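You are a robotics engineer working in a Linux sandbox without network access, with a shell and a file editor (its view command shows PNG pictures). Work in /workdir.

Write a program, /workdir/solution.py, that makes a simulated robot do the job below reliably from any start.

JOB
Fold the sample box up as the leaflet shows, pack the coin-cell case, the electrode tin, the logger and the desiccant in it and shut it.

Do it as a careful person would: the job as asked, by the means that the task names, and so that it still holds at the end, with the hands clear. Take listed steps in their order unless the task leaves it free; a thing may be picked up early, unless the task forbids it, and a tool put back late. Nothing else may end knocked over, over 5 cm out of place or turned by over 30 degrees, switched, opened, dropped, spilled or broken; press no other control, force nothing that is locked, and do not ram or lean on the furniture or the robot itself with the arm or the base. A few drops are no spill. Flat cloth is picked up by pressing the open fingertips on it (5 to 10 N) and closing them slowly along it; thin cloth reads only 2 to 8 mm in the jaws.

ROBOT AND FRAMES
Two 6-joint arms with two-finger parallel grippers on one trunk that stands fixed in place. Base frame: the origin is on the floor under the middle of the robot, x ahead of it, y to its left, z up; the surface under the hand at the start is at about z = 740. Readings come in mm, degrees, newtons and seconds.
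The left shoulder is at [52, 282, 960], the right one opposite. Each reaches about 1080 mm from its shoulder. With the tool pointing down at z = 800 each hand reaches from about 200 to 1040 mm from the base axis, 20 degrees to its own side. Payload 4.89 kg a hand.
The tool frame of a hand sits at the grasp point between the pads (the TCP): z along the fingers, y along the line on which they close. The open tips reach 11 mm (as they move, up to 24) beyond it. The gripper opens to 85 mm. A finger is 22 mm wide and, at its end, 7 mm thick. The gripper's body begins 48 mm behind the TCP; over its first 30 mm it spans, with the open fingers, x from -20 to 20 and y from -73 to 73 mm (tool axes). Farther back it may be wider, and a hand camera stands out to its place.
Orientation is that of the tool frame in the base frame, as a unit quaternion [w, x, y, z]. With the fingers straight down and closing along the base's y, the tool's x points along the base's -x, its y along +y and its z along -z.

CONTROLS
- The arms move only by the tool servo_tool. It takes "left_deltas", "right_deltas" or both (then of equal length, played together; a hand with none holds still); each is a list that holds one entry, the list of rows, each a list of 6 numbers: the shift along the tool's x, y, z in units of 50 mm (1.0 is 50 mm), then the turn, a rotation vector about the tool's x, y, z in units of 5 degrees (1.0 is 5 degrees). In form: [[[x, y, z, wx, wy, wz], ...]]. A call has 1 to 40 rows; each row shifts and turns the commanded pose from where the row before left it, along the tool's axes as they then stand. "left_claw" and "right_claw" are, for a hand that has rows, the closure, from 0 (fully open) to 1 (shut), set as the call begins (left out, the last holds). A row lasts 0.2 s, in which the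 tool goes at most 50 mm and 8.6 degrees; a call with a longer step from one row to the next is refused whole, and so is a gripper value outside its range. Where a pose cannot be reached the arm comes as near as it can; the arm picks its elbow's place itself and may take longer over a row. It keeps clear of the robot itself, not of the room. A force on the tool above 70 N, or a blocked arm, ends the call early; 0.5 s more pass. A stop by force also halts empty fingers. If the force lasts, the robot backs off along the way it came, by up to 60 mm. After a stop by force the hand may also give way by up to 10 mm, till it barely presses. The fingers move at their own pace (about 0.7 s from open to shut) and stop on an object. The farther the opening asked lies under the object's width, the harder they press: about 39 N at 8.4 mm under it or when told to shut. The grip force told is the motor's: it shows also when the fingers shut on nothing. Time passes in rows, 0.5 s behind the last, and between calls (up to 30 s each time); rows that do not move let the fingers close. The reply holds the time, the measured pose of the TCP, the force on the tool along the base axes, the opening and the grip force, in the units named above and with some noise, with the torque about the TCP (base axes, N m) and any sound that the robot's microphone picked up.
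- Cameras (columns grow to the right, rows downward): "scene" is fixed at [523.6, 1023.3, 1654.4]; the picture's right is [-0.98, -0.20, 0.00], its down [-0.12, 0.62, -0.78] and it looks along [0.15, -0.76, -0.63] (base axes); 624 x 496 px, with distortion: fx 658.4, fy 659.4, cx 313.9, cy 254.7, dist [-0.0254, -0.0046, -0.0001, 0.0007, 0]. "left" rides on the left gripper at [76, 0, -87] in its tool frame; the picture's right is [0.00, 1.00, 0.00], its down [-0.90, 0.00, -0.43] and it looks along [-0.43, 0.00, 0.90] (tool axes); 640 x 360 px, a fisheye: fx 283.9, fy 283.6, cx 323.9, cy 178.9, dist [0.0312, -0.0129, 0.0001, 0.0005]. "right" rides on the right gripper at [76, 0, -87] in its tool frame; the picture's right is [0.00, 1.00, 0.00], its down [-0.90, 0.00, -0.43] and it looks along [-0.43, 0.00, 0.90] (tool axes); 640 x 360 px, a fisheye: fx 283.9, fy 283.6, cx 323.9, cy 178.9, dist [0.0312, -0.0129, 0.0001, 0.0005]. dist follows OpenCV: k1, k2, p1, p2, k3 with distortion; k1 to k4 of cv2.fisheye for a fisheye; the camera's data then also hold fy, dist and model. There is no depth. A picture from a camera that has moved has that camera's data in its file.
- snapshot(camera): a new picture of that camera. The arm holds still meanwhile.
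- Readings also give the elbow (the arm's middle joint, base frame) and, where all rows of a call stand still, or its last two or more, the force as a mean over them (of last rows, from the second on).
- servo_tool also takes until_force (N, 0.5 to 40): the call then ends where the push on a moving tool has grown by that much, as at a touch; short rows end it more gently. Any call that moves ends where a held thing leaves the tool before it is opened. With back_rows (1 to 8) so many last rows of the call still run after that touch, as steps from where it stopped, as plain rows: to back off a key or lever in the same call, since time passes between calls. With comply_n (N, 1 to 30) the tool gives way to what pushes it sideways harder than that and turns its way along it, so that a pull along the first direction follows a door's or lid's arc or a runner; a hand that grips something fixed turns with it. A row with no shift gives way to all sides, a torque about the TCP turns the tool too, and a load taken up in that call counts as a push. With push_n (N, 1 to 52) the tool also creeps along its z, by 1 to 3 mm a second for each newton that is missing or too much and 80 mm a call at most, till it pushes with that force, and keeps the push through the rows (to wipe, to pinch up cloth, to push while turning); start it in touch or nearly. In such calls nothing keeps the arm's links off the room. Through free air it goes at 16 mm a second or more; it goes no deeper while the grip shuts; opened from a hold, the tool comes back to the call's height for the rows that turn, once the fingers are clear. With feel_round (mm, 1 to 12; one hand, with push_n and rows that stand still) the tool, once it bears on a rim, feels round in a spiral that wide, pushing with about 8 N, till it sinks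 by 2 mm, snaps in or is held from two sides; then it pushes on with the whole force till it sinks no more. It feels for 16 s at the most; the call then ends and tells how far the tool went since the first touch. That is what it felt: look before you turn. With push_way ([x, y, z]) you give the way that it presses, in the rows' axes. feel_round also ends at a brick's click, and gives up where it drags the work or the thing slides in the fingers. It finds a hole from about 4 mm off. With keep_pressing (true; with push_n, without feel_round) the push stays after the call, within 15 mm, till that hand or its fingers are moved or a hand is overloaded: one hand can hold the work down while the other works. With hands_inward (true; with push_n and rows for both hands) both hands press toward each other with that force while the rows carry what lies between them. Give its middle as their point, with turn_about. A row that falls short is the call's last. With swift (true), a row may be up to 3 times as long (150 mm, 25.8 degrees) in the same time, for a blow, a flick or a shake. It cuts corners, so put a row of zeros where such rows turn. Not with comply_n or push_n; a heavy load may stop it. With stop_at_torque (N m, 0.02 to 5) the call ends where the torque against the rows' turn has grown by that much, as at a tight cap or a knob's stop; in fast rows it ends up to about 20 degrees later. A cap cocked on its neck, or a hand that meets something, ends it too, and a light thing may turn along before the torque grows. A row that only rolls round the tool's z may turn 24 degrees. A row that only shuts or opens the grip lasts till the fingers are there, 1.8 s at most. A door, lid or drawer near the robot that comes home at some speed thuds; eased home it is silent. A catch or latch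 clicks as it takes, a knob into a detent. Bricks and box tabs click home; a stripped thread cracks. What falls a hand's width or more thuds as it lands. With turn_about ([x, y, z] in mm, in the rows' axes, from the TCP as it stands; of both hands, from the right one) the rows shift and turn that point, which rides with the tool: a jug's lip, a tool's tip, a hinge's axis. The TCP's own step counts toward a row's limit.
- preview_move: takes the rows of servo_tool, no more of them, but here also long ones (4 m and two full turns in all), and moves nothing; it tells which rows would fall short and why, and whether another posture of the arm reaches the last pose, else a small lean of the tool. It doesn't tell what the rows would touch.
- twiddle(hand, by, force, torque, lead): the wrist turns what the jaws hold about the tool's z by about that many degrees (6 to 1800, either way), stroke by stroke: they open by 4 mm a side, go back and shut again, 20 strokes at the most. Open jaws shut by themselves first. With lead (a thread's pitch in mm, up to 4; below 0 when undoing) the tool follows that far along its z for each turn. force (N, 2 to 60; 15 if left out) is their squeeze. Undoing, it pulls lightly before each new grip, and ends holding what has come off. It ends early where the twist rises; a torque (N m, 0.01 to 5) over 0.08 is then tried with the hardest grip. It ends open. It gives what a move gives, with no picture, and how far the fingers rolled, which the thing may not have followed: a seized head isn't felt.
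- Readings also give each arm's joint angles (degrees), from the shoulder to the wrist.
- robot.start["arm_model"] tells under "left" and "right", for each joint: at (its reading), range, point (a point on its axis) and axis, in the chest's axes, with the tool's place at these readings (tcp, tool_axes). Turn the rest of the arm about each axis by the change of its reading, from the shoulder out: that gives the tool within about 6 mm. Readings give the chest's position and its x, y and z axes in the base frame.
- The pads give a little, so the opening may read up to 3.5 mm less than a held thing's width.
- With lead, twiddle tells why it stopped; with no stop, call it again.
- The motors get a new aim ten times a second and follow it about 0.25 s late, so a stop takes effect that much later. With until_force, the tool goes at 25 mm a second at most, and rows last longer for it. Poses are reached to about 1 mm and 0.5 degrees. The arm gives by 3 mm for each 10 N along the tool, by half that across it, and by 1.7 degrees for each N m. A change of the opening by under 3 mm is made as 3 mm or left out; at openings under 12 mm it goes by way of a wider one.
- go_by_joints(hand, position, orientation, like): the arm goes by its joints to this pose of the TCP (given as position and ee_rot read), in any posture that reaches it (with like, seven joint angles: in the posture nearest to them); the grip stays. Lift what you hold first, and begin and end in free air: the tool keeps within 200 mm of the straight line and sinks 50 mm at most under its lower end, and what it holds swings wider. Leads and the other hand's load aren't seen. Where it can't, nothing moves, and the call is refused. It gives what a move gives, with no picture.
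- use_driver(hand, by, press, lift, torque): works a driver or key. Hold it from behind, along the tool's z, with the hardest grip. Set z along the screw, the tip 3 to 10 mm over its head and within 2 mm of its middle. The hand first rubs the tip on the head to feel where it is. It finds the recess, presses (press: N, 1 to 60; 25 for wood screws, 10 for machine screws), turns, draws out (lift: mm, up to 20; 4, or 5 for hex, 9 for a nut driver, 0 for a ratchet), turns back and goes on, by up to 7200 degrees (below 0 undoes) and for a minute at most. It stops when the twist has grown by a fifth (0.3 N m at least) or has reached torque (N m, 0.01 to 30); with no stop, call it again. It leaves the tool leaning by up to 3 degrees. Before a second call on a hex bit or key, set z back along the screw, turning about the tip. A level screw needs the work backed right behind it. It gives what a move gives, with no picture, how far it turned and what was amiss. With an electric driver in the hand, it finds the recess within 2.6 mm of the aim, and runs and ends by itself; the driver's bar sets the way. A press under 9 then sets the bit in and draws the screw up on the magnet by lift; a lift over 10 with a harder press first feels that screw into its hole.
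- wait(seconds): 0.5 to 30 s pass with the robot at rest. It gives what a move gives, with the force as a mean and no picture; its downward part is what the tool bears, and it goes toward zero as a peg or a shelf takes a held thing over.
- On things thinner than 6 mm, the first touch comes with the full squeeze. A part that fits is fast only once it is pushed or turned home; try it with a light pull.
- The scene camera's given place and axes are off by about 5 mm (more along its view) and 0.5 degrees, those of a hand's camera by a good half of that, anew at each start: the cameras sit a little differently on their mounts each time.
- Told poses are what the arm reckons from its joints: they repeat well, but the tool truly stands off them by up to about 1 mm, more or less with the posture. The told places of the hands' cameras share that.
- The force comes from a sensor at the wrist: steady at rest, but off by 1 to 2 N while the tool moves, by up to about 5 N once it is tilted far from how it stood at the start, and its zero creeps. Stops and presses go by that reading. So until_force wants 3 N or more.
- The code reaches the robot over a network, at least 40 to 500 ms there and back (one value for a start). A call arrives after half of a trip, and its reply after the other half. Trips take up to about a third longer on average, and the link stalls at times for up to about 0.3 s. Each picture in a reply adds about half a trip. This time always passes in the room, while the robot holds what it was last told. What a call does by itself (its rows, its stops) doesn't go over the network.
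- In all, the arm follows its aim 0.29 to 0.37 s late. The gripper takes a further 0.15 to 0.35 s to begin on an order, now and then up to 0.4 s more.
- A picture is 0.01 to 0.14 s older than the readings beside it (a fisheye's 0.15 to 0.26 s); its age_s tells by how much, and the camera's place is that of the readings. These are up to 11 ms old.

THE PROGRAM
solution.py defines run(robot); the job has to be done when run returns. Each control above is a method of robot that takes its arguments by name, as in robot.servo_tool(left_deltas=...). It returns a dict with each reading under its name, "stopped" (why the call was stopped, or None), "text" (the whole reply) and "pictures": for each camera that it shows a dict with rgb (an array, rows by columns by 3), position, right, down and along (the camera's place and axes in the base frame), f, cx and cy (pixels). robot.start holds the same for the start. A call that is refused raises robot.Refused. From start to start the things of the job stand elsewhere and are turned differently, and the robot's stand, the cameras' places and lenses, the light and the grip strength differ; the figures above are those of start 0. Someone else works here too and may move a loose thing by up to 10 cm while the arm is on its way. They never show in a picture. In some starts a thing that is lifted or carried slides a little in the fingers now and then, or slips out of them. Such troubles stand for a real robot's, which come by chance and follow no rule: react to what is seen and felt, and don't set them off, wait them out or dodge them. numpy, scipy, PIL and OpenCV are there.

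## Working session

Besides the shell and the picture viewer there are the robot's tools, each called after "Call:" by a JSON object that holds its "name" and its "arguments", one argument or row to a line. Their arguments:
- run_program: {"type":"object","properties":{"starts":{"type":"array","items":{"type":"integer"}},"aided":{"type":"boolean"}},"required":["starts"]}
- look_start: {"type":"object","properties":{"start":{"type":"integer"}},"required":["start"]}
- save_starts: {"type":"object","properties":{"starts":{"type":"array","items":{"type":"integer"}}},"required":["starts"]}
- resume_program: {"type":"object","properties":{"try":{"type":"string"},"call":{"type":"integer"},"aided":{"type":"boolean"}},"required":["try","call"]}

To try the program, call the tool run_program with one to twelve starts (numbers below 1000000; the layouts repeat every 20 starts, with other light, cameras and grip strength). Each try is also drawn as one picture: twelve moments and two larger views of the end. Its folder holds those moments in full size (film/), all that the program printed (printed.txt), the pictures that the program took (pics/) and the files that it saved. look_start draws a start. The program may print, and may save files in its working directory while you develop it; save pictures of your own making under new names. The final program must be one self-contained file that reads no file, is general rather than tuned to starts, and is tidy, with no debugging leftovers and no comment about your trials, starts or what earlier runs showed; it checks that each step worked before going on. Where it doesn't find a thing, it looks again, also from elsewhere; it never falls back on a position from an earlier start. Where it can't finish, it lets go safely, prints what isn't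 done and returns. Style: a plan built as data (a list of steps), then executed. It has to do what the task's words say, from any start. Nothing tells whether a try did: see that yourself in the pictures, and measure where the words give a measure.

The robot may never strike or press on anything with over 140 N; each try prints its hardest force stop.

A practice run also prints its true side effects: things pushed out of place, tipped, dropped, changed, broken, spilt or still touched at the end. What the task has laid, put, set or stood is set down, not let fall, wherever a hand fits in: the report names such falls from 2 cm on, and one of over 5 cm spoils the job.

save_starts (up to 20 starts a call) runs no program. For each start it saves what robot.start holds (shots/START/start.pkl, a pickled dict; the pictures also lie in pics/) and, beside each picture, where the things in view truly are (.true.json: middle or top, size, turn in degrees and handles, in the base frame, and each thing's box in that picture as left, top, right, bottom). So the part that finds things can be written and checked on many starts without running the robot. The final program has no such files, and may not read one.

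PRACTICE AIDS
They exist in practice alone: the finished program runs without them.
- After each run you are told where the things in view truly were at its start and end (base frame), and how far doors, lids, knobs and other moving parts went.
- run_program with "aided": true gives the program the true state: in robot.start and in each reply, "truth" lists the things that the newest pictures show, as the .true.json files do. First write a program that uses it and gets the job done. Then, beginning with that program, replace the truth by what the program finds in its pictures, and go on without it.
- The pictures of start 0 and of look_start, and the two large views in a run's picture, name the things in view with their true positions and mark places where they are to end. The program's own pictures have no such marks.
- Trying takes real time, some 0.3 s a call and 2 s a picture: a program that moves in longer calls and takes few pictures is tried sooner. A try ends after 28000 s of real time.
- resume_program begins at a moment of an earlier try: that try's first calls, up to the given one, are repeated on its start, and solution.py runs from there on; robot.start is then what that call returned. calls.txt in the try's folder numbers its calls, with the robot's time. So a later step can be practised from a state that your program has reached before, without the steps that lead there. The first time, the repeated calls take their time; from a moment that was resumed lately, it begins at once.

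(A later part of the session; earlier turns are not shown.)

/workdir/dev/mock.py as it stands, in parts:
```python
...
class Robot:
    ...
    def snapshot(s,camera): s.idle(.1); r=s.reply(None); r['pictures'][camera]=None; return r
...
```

```bash
cd /workdir; ls; ls dev runs; cat dev/lib1.py
```

```text
dev
pics
runs
shots
solution.py
start0
dev:
L.py
cam.py
geo.py
lib0.py
lib1.py
mock.py
poses.py
runmock.py
steps.py
t1.py
t2.py
t3.py
t4.py
t5.py
t6.py
t7.py
trueposes.json

runs:
002_start1
003_start1
004_start12
005_start12
006_start12
007_start12
008_start12
009_start12
010_start12
011_start12
012_start12
013_start12
014_start12
014_start4
015_start4
016_start4
017_start4
018_start12
019_start12
020_start12
021_start12
022_start12
023_start12
024_start12
import numpy as np, cv2, pickle, json
from scipy.spatial.transform import Rotation as Rot

def unit(v):
    v=np.asarray(v,float); return v/np.linalg.norm(v)
def quat_mat(q):
    return Rot.from_quat([q[1],q[2],q[3],q[0]]).as_matrix()
def mat_quat(R):
    q=Rot.from_matrix(R).as_quat(); return [float(q[3]),float(q[0]),float(q[1]),float(q[2])]
def rot(axis,deg):
    return Rot.from_rotvec(unit(axis)*np.radians(deg)).as_matrix()
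def sind(a): return np.sin(np.radians(a))
def cosd(a): return np.cos(np.radians(a))
DOWN=np.array([[-1.,0,0],[0,1,0],[0,0,-1]])
CAMP=np.array([76.,0,-87]); CAMZ=unit([-0.43,0,0.9028])
EX,EY,EZ=np.eye(3)
TIP=23.8
def ori(cam,lean=0,toward=0):
    """tool down, its camera on the side of azimuth cam, then leaned by lean with the wrist toward azimuth toward"""
    return rot([-sind(toward),cosd(toward),0],lean)@rot(EZ,cam-180)@DOWN
SHORT={'right side':'RS','left side':'LS','right front ear':'RFE','left front ear':'LFE','right back ear':'RBE','left back ear':'LBE','front wall':'FW','wall top':'WT','inner wall':'IW','back wall':'BW','lid':'LID','lid flap':'FL','right lid wing':'RW','left lid wing':'LW'}
class Bot:
    def __init__(s,robot):
        s.r=robot; s.last=robot.start
        s.frame([0,0],0); s.cmd={}; s.pinned={}
        for h in ('left','right'): s.sync(h)
    def sync(s,h):
        p,R=s.meas(h); F=R.T@np.array(s.last[h+'_contact_force'])
        if np.linalg.norm(F)>3: p=p-R@(F*np.array([.38,.38,.38]))
        s.cmd[h]=(p,R)
    def frame(s,o,yaw):
        s.o=np.array([o[0],o[1],740.]); s.m=1 if cosd(yaw)>0 else -1
        s.B=rot(EZ,yaw)@np.diag([s.m,1,1]); s.M=np.diag([1,s.m,1]); s.yaw=yaw
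    def shift(s,d):
        d=np.array(d,float); s.o=s.o+s.B@d; s.pinned={h:(w[0]-d,w[1]) for h,w in s.pinned.items()}
    def true_frame(s):
        for t in s.last['truth']:
            if t['name']=='sample box': s.frame(t['centre'],t['yaw']); return t
    def meas(s,h):
        return np.array(s.last[h+'_position'],float), quat_mat(s.last[h+'_ee_rot'])
    def world(s,tip,Q):
        R=s.B@Q@s.M; return s.o+s.B@np.asarray(tip,float)-R[:,2]*TIP,R
    def local(s,p,R):
        return s.B.T@(p+R[:,2]*TIP-s.o), s.B.T@R@s.M
    def tip(s,h): return s.local(*s.meas(h))[0]
    def aim(s,h): return s.local(*s.cmd[h])
    def path(s,h,way,step,turn):
        t,Q=s.aim(h); out=[]
        for w in way:
            u=np.array(w[0],float); P=w[1] if w[1] is not None else Q
            st=w[2] if len(w)>2 else step
            rv=Rot.from_matrix(Q.T@P).as_rotvec()
            n=max(1,int(np.ceil(max(np.linalg.norm(u-t)/st,np.degrees(np.linalg.norm(rv))/turn)-1e-6)))
            for i in range(1,n+1): out.append((t+(u-t)*i/n,Q@Rot.from_rotvec(rv*i/n).as_matrix()))
            t,Q=u,P
        return out
    def go(s,tag='',step=45,turn=8.5,left=None,right=None,carrying=False,**kw):
        paths={h:s.path(h,w,step,turn) for h,w in (('left',left),('right',right)) if w}
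        for h in paths: s.pinned.pop(h,None)
        for h,w in s.pinned.items():
            if np.linalg.norm(w[0]-s.aim(h)[0])>0.1: paths[h]=[w]
        while any(paths.values()):
            n=min(40,max(len(p) for p in paths.values())); a={}
            for h in paths:
                rows=[]; p,R=s.cmd[h]
                for w in paths[h][:n]:
                    q,Q=s.world(*w)
                    rows.append([float(x) for x in np.r_[R.T@(q-p)/50,np.degrees(Rot.from_matrix(R.T@Q).as_rotvec())/5]]); p,R=q,Q
                a[h+'_deltas']=[rows+[[0.]*6]*(n-len(rows))]; s.cmd[h]=(p,R)
            s.last=s.r.servo_tool(**a,**kw); st=s.last['stopped']
            if st:
                for h in s.cmd: s.sync(h)
                for h,w in s.pinned.items(): paths.setdefault(h,[w])
                if carrying or 'left the tool' not in st: break
                s.show('(let go)')
                n=int(st.split('row ')[1].split()[0])-1
                paths={h:s.path(h,p[n:] or p[-1:],48,8.55) for h,p in paths.items()}
            else: paths={h:p[n:] for h,p in paths.items() if p[n:]}
        if tag is not None: s.show(tag,[h for h,w in (('left',left),('right',right)) if w])
        return s.last
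    def show(s,tag,hs=('left','right')):
        o=tag
        for h in hs:
            e=s.tip(h)-s.aim(h)[0]; a=np.degrees(np.linalg.norm(Rot.from_matrix(s.meas(h)[1].T@s.cmd[h][1]).as_rotvec()))
            o+=' |%s %s'%(h[0],s.tip(h).round(1))+(' e%s a%.1f'%(e.round(1),a) if np.linalg.norm(e)>1.5 or a>1.5 else '')+' F%s'%(s.B.T@np.array(s.last[h+'_contact_force'])).round(1)
        st=s.last['stopped']
        if st and 'as much as was asked' in st: st='touch'
        extra=[l for l in s.last['text'].split('\n') if not l.startswith(('time','left_','right_','chest','left joints','right joints','stopped'))]
        print(o,st or '',*extra)
    def angles(s,tag=''):
        o=tag+' '
        for t in s.last.get('truth',[]):
            if 'now' in t and abs(t['now'])>0.4: o+='%s=%.0f '%(SHORT[t['name'][11:]],t['now'])
            if t['name']=='sample box':
                o+='box%s y%.0f t%s '%((s.B.T@(np.array(t['centre'])-s.o)).round(0),(t['yaw']-s.yaw+180)%360-180,t['tilt'])
        print('   ',o)
    def need(s,**lim):
        d={SHORT[t['name'][11:]]:t['now'] for t in s.last['truth'] if 'now' in t}
        for k,v in lim.items(): assert d.get(k,999)>v,(k,d.get(k))
    def snap(s,c,tag=None):
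        s.last=s.r.snapshot(camera=c)
        if tag is not None: s.angles(tag)
        return s.last['pictures'][c]
np.set_printoptions(suppress=True)
```

```bash
cd /workdir/dev; cat steps.py; echo ------; cat poses.py; echo ------; cat t6.py; echo ------; cat t7.py; echo -----; cat cam.py
```

```text
F,B='right','left'
def V(b,tag,eye=(-350,-450,450),at=(0,0,30)):
    if hasattr(type(b.r),'view'): b.r.view(b.o+b.B@eye,b.o+b.B@at,tag=tag)
def mv(b,h,way,tag=None,gap=None,**kw):
    if gap is not None: kw[h+'_claw']=1-gap/85
    return b.go(tag,**{h:way},**kw)
def up(b,h,z): return (np.r_[b.aim(h)[0][:2],max(z,b.aim(h)[0][2])],None)
def force(b,h): return b.B.T@np.array(b.last[h+'_contact_force'])
def hold(b,h,x,y,Q,via=(),gap=55,high=70,brace=(0,0)):
    mv(b,h,list(via)+[((x,y,high),Q),((x,y,10),None,30),((x,y,-14),None,8)],'press',gap=gap)
    t,Q=b.aim(h); b.pinned[h]=(t+np.r_[(force(b,h)[:2]+brace)/2.7,0],Q)
def lift(b,h,hinge,out,r,Q,bite=8,high=70,via=()):
    hinge=np.array([*hinge,0.]); out=np.array([*out,0.]); along=np.cross(EZ,out)
    def pose(u,z,s=0,yaw=0,roll=0):
        R=rot(EZ,yaw)@rot(out,roll)
        return (hinge+out*u+EZ*z+along*22*s-R@(along*22*s-11*out),R@Q)
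    q=r-bite
    mv(b,h,list(via)+[pose(r+8,high,1,5),pose(r+8,6,1,5),pose(r+6,-3,1,5)+(5,),pose(q,-3,1,5)+(5,)],'bite',gap=30)
    for k in range(3):
        if force(b,h)@out>4: break
        mv(b,h,[pose(q-4*k-4,-3,1,5)],'more')
    d=(b.tip(h)-pose(r,0,1,5)[0])@out; print('   edge',d.round(1)); b.shift(d*out)
    way=[pose(q,-3,1,5),pose(q,7,1,5,8),pose(q,0,-1,-3,8)]
    way+=[pose((q+k)*cosd(a),r*sind(a)-7,-1,-3*f,8*f) for a,k,f in ((16,0,1),(26,1,.5),(36,3,0),(48,5,0))]
    return pose,way
def side(b,s):
    if s>0: hold(b,F,-18*s,-35,ori(-90,25,-90),via=[up(b,F,70)],gap=52,brace=(8*s,0))
    else: hold(b,F,-18*s,-35,ori(-90,25,-90),via=[up(b,F,10)+(12,),up(b,F,25)],high=25,gap=56,brace=(8*s,0))
    pose,way=lift(b,B,(84*s,5),(s,0),51,ori(180),high=90)
    Q=ori(180)
    P=lambda a,r=42:((s*(84+r*cosd(a)+1.4*sind(a)+11),30,1.4+r*sind(a)-1.4*cosd(a)),Q)
    mv(b,B,way+[(pose(12,32)[0]+EY*10,Q,12),P(115,38)+(12,)])
    mv(b,B,[P(130),P(140),P(147),P(155)],'over',gap=0); b.angles()
    t=b.tip(B); a=np.degrees(np.arctan2(t[2]-1.4,abs(t[0])-95))+2.3; print(a)
    mv(b,B,[P(155+np.clip(1.1*(154-a),-4,8))]*22,'over'); b.angles(); V(b,'side over')
    mv(b,B,[P(125),((115*s,30,50),Q),((120*s,30,90),Q)],gap=12); b.angles()
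def ear(b,h,s,e,xf=68,dwell=14):
    Q=ori(180); P=lambda x,y,z=17:((x*s,y*e,z),Q)
    mv(b,h,[P(136,106,75),P(136,106,17)+(30,),P(122,124),P(98,128),P(72,124),P(52,106),P(46,80),P(48,62),P(xf-11,60)+(6,)]+[P(xf-11,60)]*dwell,'ear',gap=0); b.angles(); V(b,'ear')
    mv(b,h,[P(44,66),P(42,100),P(45,115,45),P(60,115,75)],gap=10); b.angles()
def nudge(b,h,s):
    Q=ori(180); P=lambda x,z:((x*s,-55,z),Q)
    mv(b,h,[P(118,80),P(118,36),P(95,36)+(8,),P(95,36),P(95,36),P(112,36)+(8,),P(112,80)],gap=14); b.angles('nudged')
def front(b):
    E=(-500,-200,250)
    pose,way=lift(b,F,(0,-89),(0,-1),106,ori(-90),bite=5)
    way+=[pose(50,85)+(20,),pose(25,90)+(15,),pose(2,92)+(12,)]+[pose(-43*sind(a),54+43*cosd(a)) for a in (15,30,45,60,72,80)]
    mv(b,F,way); b.last=b.r.wait(seconds=2); b.show('crease',[F]); b.angles(); V(b,'crease',E)
    mv(b,F,[pose(-20,95),pose(20,115),pose(75,100)]); b.angles()
def roll(b):
    E=(-500,-200,250)
    def at(u,z,lean,g):
        c=np.array([0,cosd(lean),sind(lean)]); Q=ori(180,lean,-90)
        return np.array([0,-89+u,z])+c*g/2+Q[:,2]*(g/44)**2*2,Q
    g=44
    mv(b,F,[at(-85,45,50,g),at(-65,32,50,g)],gap=g); V(b,'pre',E)
    mv(b,F,[at(-10,42,50,g)+(15,)],'up'); b.angles(); V(b,'up',E)
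    mv(b,F,[at(-10,35,42,g)+(5,)],'68'); b.angles(); V(b,'68',E)
    mv(b,F,[at(-8,29,34,g)+(5,)],'90'); b.angles(); V(b,'90',E)
    mv(b,F,[at(-5,24,26,g)+(5,),at(-2,16,15,g)+(5,)],'130'); b.angles(); V(b,'130',E)
    mv(b,F,[at(-2,14,8,22)]*2,'22',gap=22); b.angles(); V(b,'down',E)
    mv(b,F,[at(-1.4,14,0,10)]*3,'shut',gap=6); b.angles(); V(b,'shut',E); print(b.last[F+'_finger_gap'])
    mv(b,F,[at(-1.4,14,0,10)]*3+[at(-1.4,90,0,10)],gap=30); b.angles(); V(b,'done',E)
------
POSES=[[657.64, 31.27, 172.127], [483.17, -145.49, -9.868], [684.73, 108.27, -25.282], [604.04, 27.02, 179.153], [640.64, -40.92, 8.689], [754.76, -60.26, -26.986], [785.66, -38.92, 179.003], [549.6, 126.75, 159.868], [560.21, -33.83, -29.058], [711.0, -141.91, 2.352], [584.93, 15.71, 44.865], [655.02, 29.09, 29.502], [535.34, -11.9, -0.487], [643.74, 5.64, 22.061], [644.94, 81.11, 8.06], [594.93, 39.72, -27.152], [623.14, 7.6, 25.272], [553.12, 49.2, 30.243], [697.9, -115.08, 17.595], [800.06, 36.1, -11.992]]
def begin(robot):
    b=Bot(robot)
    t=[t for t in b.last['truth'] if t['name']=='sample box'][0]
    p=min(POSES,key=lambda p:np.hypot(p[0]-t['centre'][0],p[1]-t['centre'][1])); b.frame(p[:2],p[2]); return b
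------
def run(robot):
    b=begin(robot)
    b.snap('right')
    side(b,1); b.need(RS=70); side(b,-1); b.need(LS=70)
    ear(b,B,-1,1,60,6); ear(b,B,1,1,60,6)
    mv(b,F,[up(b,F,80),((0,-200,100),ori(180))],gap=62)
    b.snap('right','back ears'); b.need(LBE=60,RBE=60)
    hold(b,B,0,25,ori(90,20,90),gap=70)
    ear(b,F,-1,-1); nudge(b,F,-1); ear(b,F,1,-1); nudge(b,F,1); b.need(LFE=60,RFE=60)
    front(b); b.need(FW=30); roll(b)
    b.snap('right','end')
------
def run(robot):
    b=Bot(robot); b.frame([535.34,-11.9],-0.487); b.snap('right'); b.true_frame(); b.angles(); b.show('start')
    b.pinned[B]=b.aim(B)
    Q=ori(180)
    def rep(): b.angles('gap %.1f grip %.1f'%(b.last[F+'_finger_gap'],b.last[F+'_grip_force']))
    y=b.tip(F)[1]
    mv(b,F,[((0,y,14),Q)]*5,'pinch',gap=0); rep(); b.snap('right')
    for z in (18,23,28):
        y=b.tip(F)[1]; mv(b,F,[((0,y-1,z),Q)]*2,'lift'); rep()
    b.snap('right')
    for z in (18,10,4):
        y=b.tip(F)[1]; mv(b,F,[((0,y,z),Q)]*2,'down'); rep()
    b.snap('right')
    mv(b,F,[((0,y,14),Q)]*3,'open',gap=45); rep()
-----
def project(pic,P):
    P=np.asarray(P,float); d=P-np.asarray(pic['position'])
    x,y,z=d@np.asarray(pic['right']),d@np.asarray(pic['down']),d@np.asarray(pic['along'])
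    k=pic['dist']
    if pic['model']=='fisheye':
        r=np.hypot(x,y)+1e-9; th=np.arctan2(r,z); t2=th*th
        s=th*(1+t2*(k[0]+t2*(k[1]+t2*(k[2]+t2*k[3]))))/r
        a,b=x*s,y*s
        bad=th>1.25
    else:
        bad=z<1; z=np.maximum(z,1); a,b=x/z,y/z; r2=a*a+b*b
        bad=bad|(r2>1.2)
        s=1+r2*(k[0]+r2*(k[1]+r2*k[4]))
        a,b=a*s+2*k[2]*a*b+k[3]*(r2+2*a*a), b*s+k[2]*(r2+2*b*b)+2*k[3]*a*b
    uv=np.stack([pic['f']*a+pic['cx'],pic['fy']*b+pic['cy']],-1)
    uv[bad]=-100
    return uv
def rectify(pic,o,u,v,ur,vr,res=0.5,interp=cv2.INTER_CUBIC):
    U,V=np.meshgrid(np.arange(ur[0],ur[1],res),np.arange(vr[0],vr[1],res))
    P=np.asarray(o)+U[...,None]*np.asarray(u)+V[...,None]*np.asarray(v)
    uv=project(pic,P).astype(np.float32)
    return cv2.remap(np.ascontiguousarray(pic['rgb']),uv[...,0],uv[...,1],interp)
def loadpic(path):
    from PIL import Image
    p=json.load(open(path[:-4]+'.json')); p['rgb']=np.array(Image.open(path).convert('RGB')); return p
def grid(im,ur,vr,res,st=50,full=False):
    im=im.copy(); H,W=im.shape[:2]
    ov=im.copy()
    for x in range(int(np.ceil(ur[0]/st))*st,ur[1],st):
        c=int((x-ur[0])/res); cv2.line(ov,(c,0),(c,H if full else 12),(255,255,0),1); cv2.putText(im,str(x),(c+2,24),0,0.4,(255,0,0),1)
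    for x in range(int(np.ceil(vr[0]/st))*st,vr[1],st):
        c=int((x-vr[0])/res); cv2.line(ov,(0,c),(W if full else 12,c),(255,255,0),1); cv2.putText(im,str(x),(2,c-2),0,0.4,(255,0,0),1)
    return cv2.addWeighted(im,0.7,ov,0.3,0)
```

```bash
cd /workdir/dev; python3 - <<'E'
s=open('lib1.py').read()
s=s.replace("s.last=s.r.snapshot(camera=c)\n","s.last={**s.last,**s.r.snapshot(camera=c)}\n")
open('lib1.py','w').write(s)
E
cat lib1.py steps.py poses.py t7.py > ../solution.py; cat ../runs/023_start12/printed.txt | tail -40; cat ../runs/023_start12/calls.txt | cut -c1-150; ls ../pics ../runs/023_start12 ../runs/023_start12/*/
```

```text
146.54944484595484
over |l [-56.2  28.7  17.4] e[-0.9 -1.3  2.4] a0.4 F[-5.6 -3.5  9.4] 
     box[ 2. -0.  1.] y-1 t0 LS=158 LBE=-70 RS=90 LFE=-70 RFE=-35 RBE=-35 
     box[ 2. -0.  1.] y-1 t0 RS=90 LS=90 RFE=-35 LBE=-36 LFE=-36 RBE=-35 
ear |l [-49.4  60.4  16.4] F[ 0.6 -0.3  0.4] 
     box[ 4. -2.  1.] y-2 t0 LBE=149 LS=86 RS=90 RFE=-35 LFE=-36 RBE=-34 
     box[ 4. -2.  1.] y-2 t0 LBE=82 RS=90 RFE=-35 LS=85 LFE=-36 
ear |l [48.6 60.1 16.9] F[-0.5 -0.   0.9] 
     box[ 3. -2.  1.] y-1 t0 RBE=138 RS=88 LBE=82 LS=85 RFE=-34 LFE=-36 
     box[ 3. -2.  1.] y-1 t0 RBE=74 RS=86 LS=85 RFE=-34 LFE=-36 LBE=82 
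    back ears box[ 2. -2.  2.] y-1 t0 RBE=74 LBE=82 RS=86 RFE=-34 
press |l [ 1.3 24.7 -1.7] e[ 1.3 -0.3 12.3] a0.4 F[-4.4  0.3 30.9] 
ear |r [-56.7 -60.5  17.1] F[ 0.9 -0.1 -0.4] 
     box[ 2. -2.  1.] y-1 t0 LFE=154 LS=84 LBE=82 RBE=74 RS=86 RFE=-34 
     box[ 2. -2.  1.] y-1 t0 LFE=87 LBE=82 RBE=74 LS=84 RS=86 RFE=-34 
    nudged box[ 2. -2.  1.] y-1 t0 LBE=82 RBE=74 LS=91 RS=86 LFE=87 RFE=-34 
ear |r [ 56.7 -60.2  17.1] F[-0.4 -0.4 -0.9] 
     box[ 2. -2.  1.] y-1 t0 RFE=154 RS=85 LBE=82 RBE=74 LS=91 LFE=87 
     box[ 2. -2.  1.] y-1 t0 RFE=87 LBE=82 RBE=74 LS=91 RS=85 LFE=87 
    nudged box[ 2. -2.  1.] y-1 t0 LBE=82 RBE=74 LS=91 RS=91 RFE=87 LFE=87 
bite |r [   1.3 -210.1   -0.2] e[ 0.3 -7.3  2.8] a0.9 F[  0.1 -21.2  10.4] 
   edge 2.3
crease |r [ -0.5 -57.2  62.4] F[ 1.6 -0.7  2.5] 
     box[2. 1. 1.] y-2 t0 IW=12 WT=68 FW=90 LBE=82 RBE=74 LFE=90 RFE=90 LS=90 RS=90 
     box[2. 1. 1.] y-2 t0 IW=1 LBE=82 RBE=74 LS=90 RS=90 WT=35 FW=49 LFE=87 RFE=87 
up |r [  0.4 -83.4  58.1] F[ 0.5 -1.   0.2] 
     box[2. 1. 1.] y-2 t0 WT=40 IW=2 FW=89 RFE=90 LFE=90 LBE=82 RBE=74 LS=90 RS=89 
68 |r [  0.4 -81.6  49.4] F[-0.7  0.2  4.5] 
     box[2. 1. 1.] y-2 t0 WT=59 IW=6 FW=88 RFE=90 LFE=90 LBE=82 RBE=74 LS=90 RS=89 
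90 |r [  0.3 -78.4  41.9] e[ 0.3 -0.7  2.3] a0.4 F[ 0.3 -1.8  4.5] 
     box[2. 1. 1.] y-2 t0 WT=77 FW=90 IW=8 LFE=90 RFE=90 LBE=82 RBE=74 LS=90 RS=89 
130 |r [  0.3 -68.9  21.7] e[0.3 0.3 2. ] a0.4 F[0.5 0.9 4.1] 
     box[2. 1. 1.] y-2 t0 WT=98 IW=25 FW=90 LFE=90 RFE=90 LBE=82 RBE=74 LS=90 RS=90 
22 |r [  0.  -79.1  16.3] e[0.  0.9 1.3] a0.1 F[-0.5  3.2  2. ] 
     box[2. 1. 1.] y-2 t0 WT=97 FW=89 IW=63 LFE=90 RFE=90 LBE=82 RBE=74 LS=90 RS=90 
shut |r [  0.2 -80.6  17.4] e[0.2 4.8 3.5] a1.4 F[-1.3 12.6  5. ] 
     box[2. 0. 1.] y-1 t0 WT=96 IW=64 FW=89 LFE=90 RFE=90 LBE=82 RBE=74 LS=90 RS=90 
21.9
     box[ 2. -1.  1.] y-1 t0 IW=36 LBE=82 WT=54 RBE=74 LS=90 RS=90 FW=51 LFE=87 RFE=87 
    end box[ 2. -1.  1.] y-1 t0 IW=36 LBE=82 WT=54 RBE=74 LS=90 RS=90 FW=51 LFE=87 RFE=87 
1 0.1 s snapshot
2 5.3 s servo_tool
3 9.1 s servo_tool
4 12.3 s servo_tool
5 13.8 s servo_tool
6 19.0 s servo_tool
7 21.2 s servo_tool
8 24.3 s servo_tool
9 27.8 s servo_tool
10 31.0 s servo_tool
11 32.5 s servo_tool
12 37.7 s servo_tool
13 40.0 s servo_tool
14 45.0 s servo_tool
15 46.6 s servo_tool
16 51.4 s servo_tool
17 53.0 s servo_tool
18 56.5 s servo_tool
19 56.7 s snapshot
20 61.3 s servo_tool
21 67.7 s servo_tool
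22 69.3 s servo_tool
23 72.4 s servo_tool
24 79.2 s servo_tool
25 81.7 s servo_tool
26 85.0 s servo_tool
27 89.6 s servo_tool
28 94.2 s servo_tool
29 96.8 s wait
30 99.2 s servo_tool
31 102.6 s servo_tool
32 104.2 s servo_tool
33 105.3 s servo_tool
34 106.5 s servo_tool
35 108.2 s servo_tool
36 110.0 s servo_tool
37 112.1 s servo_tool
38 115.1 s servo_tool
39 115.2 s snapshot
../pics:
a.png
blank0.png
blank1.png
leaf.png
leaf0.png
m0.png
m12.png
m16.png
m4.png
m8.png
mock.png

../runs/023_start12:
calls.txt
film
film.png
pics
printed.txt
solution.py

../runs/023_start12/film/:
00_0s.png
01_12s.png
02_19s.png
03_31s.png
04_38s.png
05_51s.png
06_57s.png
07_79s.png
08_85s.png
09_99s.png
10_105s.png
11_115s.png

../runs/023_start12/pics/:
000_left.json
000_left.png
000_right.json
000_right.png
000_scene.json
000_scene.png
001_right.json
001_right.png
028_right.json
028_right.png
055_right.json
055_right.png
```

Call:
{"name": "resume_program", "arguments": {
  "try": "023_start12",
  "call": 36,
  "aided": true
}}

```text
start 12: the program ran to its end; ended at 122 s after 12 calls; force stops 0; side effects: sample box is still touched; picture: runs/025_start12/film.png
truly, at the start (base frame, mm): sample box middle [535.0, -12.0, 741.0], turned -1.0 degrees; coin-cell case middle [697.0, -307.0, 748.0], turned 79.0 degrees; sample box inside top [535.0, -10.0, 743.0], turned -1.0 degrees; electrode tin middle [610.0, -288.0, 749.0], turned 47.0 degrees; logger middle [853.0, 273.0, 748.0], turned 90.0 degrees; desiccant middle [751.0, 183.0, 748.0], turned 65.0 degrees; sample box right front ear middle [644.0, -128.0, 741.0], turned to -0.0 degrees (shut 90.0, open 0.0); sample box right lid wing middle [637.0, 215.0, 741.0], turned to 0.0 degrees (shut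 90.0, open 0.0); sample box inner wall middle [534.0, -184.0, 741.0], turned to -0.0 degrees (shut 90.0, open 0.0); sample box lid middle [537.0, 213.0, 741.0], turned to 0.0 degrees (shut 90.0, open 0.0); sample box right back ear middle [646.0, 102.0, 741.0], turned to 0.0 degrees (shut 90.0, open 0.0); sample box wall top middle [534.0, -155.0, 741.0], turned to -0.0 degrees (shut 90.0, open 0.0); sample box back wall middle [536.0, 103.0, 741.0], turned to -0.0 degrees (shut 90.0, open 0.0); sample box lid flap middle [538.0, 318.0, 741.0], turned to 0.0 degrees (shut 90.0, open 0.0); sample box front wall middle [534.0, -126.0, 741.0], turned to -0.0 degrees (shut 90.0, open 0.0); sample box left lid wing middle [438.0, 217.0, 741.0], turned to 0.0 degrees (shut 90.0, open 0.0)
truly, at the end (base frame, mm): sample box middle [537.0, -14.0, 741.0], turned -2.0 degrees; coin-cell case middle [697.0, -307.0, 748.0], turned 79.0 degrees; sample box inside top [537.0, -12.0, 743.0], turned -2.0 degrees; electrode tin middle [610.0, -288.0, 749.0], turned 47.0 degrees; logger middle [853.0, 273.0, 748.0], turned 90.0 degrees; desiccant middle [751.0, 183.0, 748.0], turned 65.0 degrees; sample box inner wall middle [534.0, -96.0, 768.0], turned to 98.9 degrees (shut 90.0, open 0.0); sample box front wall middle [534.0, -103.0, 767.0], turned to 89.5 degrees (shut 90.0, open 0.0); sample box wall top middle [534.0, -99.0, 793.0], turned to 80.2 degrees (shut 90.0, open 0.0); sample box left front ear middle [480.0, -98.0, 767.0], turned to 89.6 degrees (shut 90.0, open 0.0); sample box right front ear middle [589.0, -101.0, 767.0], turned to 89.6 degrees (shut 90.0, open 0.0); sample box left back ear middle [484.0, 78.0, 767.0], turned to 82.4 degrees (shut 90.0, open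 0.0); sample box back wall middle [541.0, 101.0, 742.0], turned to 0.3 degrees (shut 90.0, open 0.0); sample box right back ear middle [596.0, 78.0, 767.0], turned to 74.3 degrees (shut 90.0, open 0.0); sample box left side middle [453.0, -11.0, 767.0], turned to 90.0 degrees (shut 90.0, open 0.0); sample box right side middle [621.0, -16.0, 767.0], turned to 90.0 degrees (shut 90.0, open 0.0)
truly, parts that move: sample box right front ear turns from 90 (shut) to 0 (open) degrees: -0 at the start, -0 to 89.9 on the way, 89.6 at the end; sample box right lid wing turns from 90 (shut) to 0 (open) degrees: 0 at the start, 0 to 0 on the way, 0 at the end; sample box inner wall turns from 90 (shut) to 0 (open) degrees: -0 at the start, -0 to 110.9 on the way, 98.9 at the end; sample box lid turns from 90 (shut) to 0 (open) degrees: 0 at the start, 0 to 0 on the way, 0 at the end; sample box right back ear turns from 90 (shut) to 0 (open) degrees: 0 at the start, 0 to 74.3 on the way, 74.3 at the end; sample box wall top turns from 90 (shut) to 0 (open) degrees: -0 at the start, -0 to 96.7 on the way, 80.2 at the end; sample box back wall turns from 90 (shut) to 0 (open) degrees: -0 at the start, -0 to 1.4 on the way, 0.3 at the end; sample box lid flap turns from 90 (shut) to 0 (open) degrees: 0 at the start, 0 to 0 on the way, 0 at the end
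     box[0. 0. 1.] y0 t0 WT=97 FW=89 IW=63 LFE=90 RFE=90 LBE=82 RBE=74 LS=90 RS=90 
start |l [-1.4 26.4 -2. ] e[-1.   0.8 11.9] a0.0 F[-2.7  2.2 31.3] |r [  0.7 -80.4  16.1] F[-0.6  3.2  2. ]  taken
pinch |r [  0.7 -80.4  16.2] e[ 0.7 -0.   2.2] a0.8 F[ 2.6 -3.4  3.6] 
    gap 21.9 grip 30.5 box[0. 0. 1.] y0 t0 IW=65 WT=95 FW=89 LFE=90 RFE=90 LBE=82 RBE=74 LS=90 RS=90 
lift |r [  0.7 -82.1  17. ] F[ 1.6 -4.3 -2.2] 
    gap 18.4 grip 25.3 box[0. 0. 1.] y0 t0 IW=85 WT=81 FW=89 LFE=90 RFE=90 LBE=82 RBE=74 LS=90 RS=90 
lift |r [  0.1 -86.   19.6] e[ 0.1 -2.8 -3.4] a0.6 F[ 2.3 -7.4 -7.8] 
    gap 9.2 grip 27.5 box[0. 0. 2.] y0 t0 WT=70 IW=110 FW=90 LFE=90 RFE=90 LBE=82 RBE=74 LS=90 RS=90 
lift |r [ -0.6 -85.9  22.8] e[-0.6  1.1 -5.2] a0.6 F[  3.2   5.7 -13.1] 
    gap 9.2 grip 27.6 box[0. 0. 3.] y0 t1 WT=69 IW=111 FW=90 LFE=90 RFE=90 LBE=82 BW=1 RBE=74 LS=90 RS=90 
down |r [ -0.4 -86.5  19.2] F[-1.5 -3.2  2.3] 
    gap 9.2 grip 28.2 box[ 0. -1.  1.] y0 t0 WT=70 IW=110 FW=90 LFE=90 RFE=90 LBE=82 RBE=74 LS=90 RS=90 
down |r [ -0.4 -86.5  19.1] e[-0.4  0.   9.1] a0.4 F[-6.4 -4.3 21.8] 
    gap 9.2 grip 27.2 box[ 0. -1.  1.] y0 t0 WT=71 IW=109 FW=90 LFE=90 RFE=90 LBE=82 RBE=74 LS=90 RS=90 
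down |r [ -0.2 -86.5  17.8] e[-0.2 -0.  13.8] a0.5 F[-8.9 -5.3 33.7]  heard: click, click
    gap 9.2 grip 28.1 box[ 0. -1.  1.] y0 t0 WT=80 IW=100 FW=90 LFE=90 RFE=90 LBE=82 RBE=74 LS=90 RS=90 
open |r [ -0.5 -85.7  14.2] F[ 0.6 -0.4 -1.1] 
    gap 45.2 grip 0.2 box[ 0. -1.  1.] y0 t0 IW=99 FW=90 WT=80 LFE=90 RFE=90 LBE=82 RBE=74 LS=90 RS=90
```

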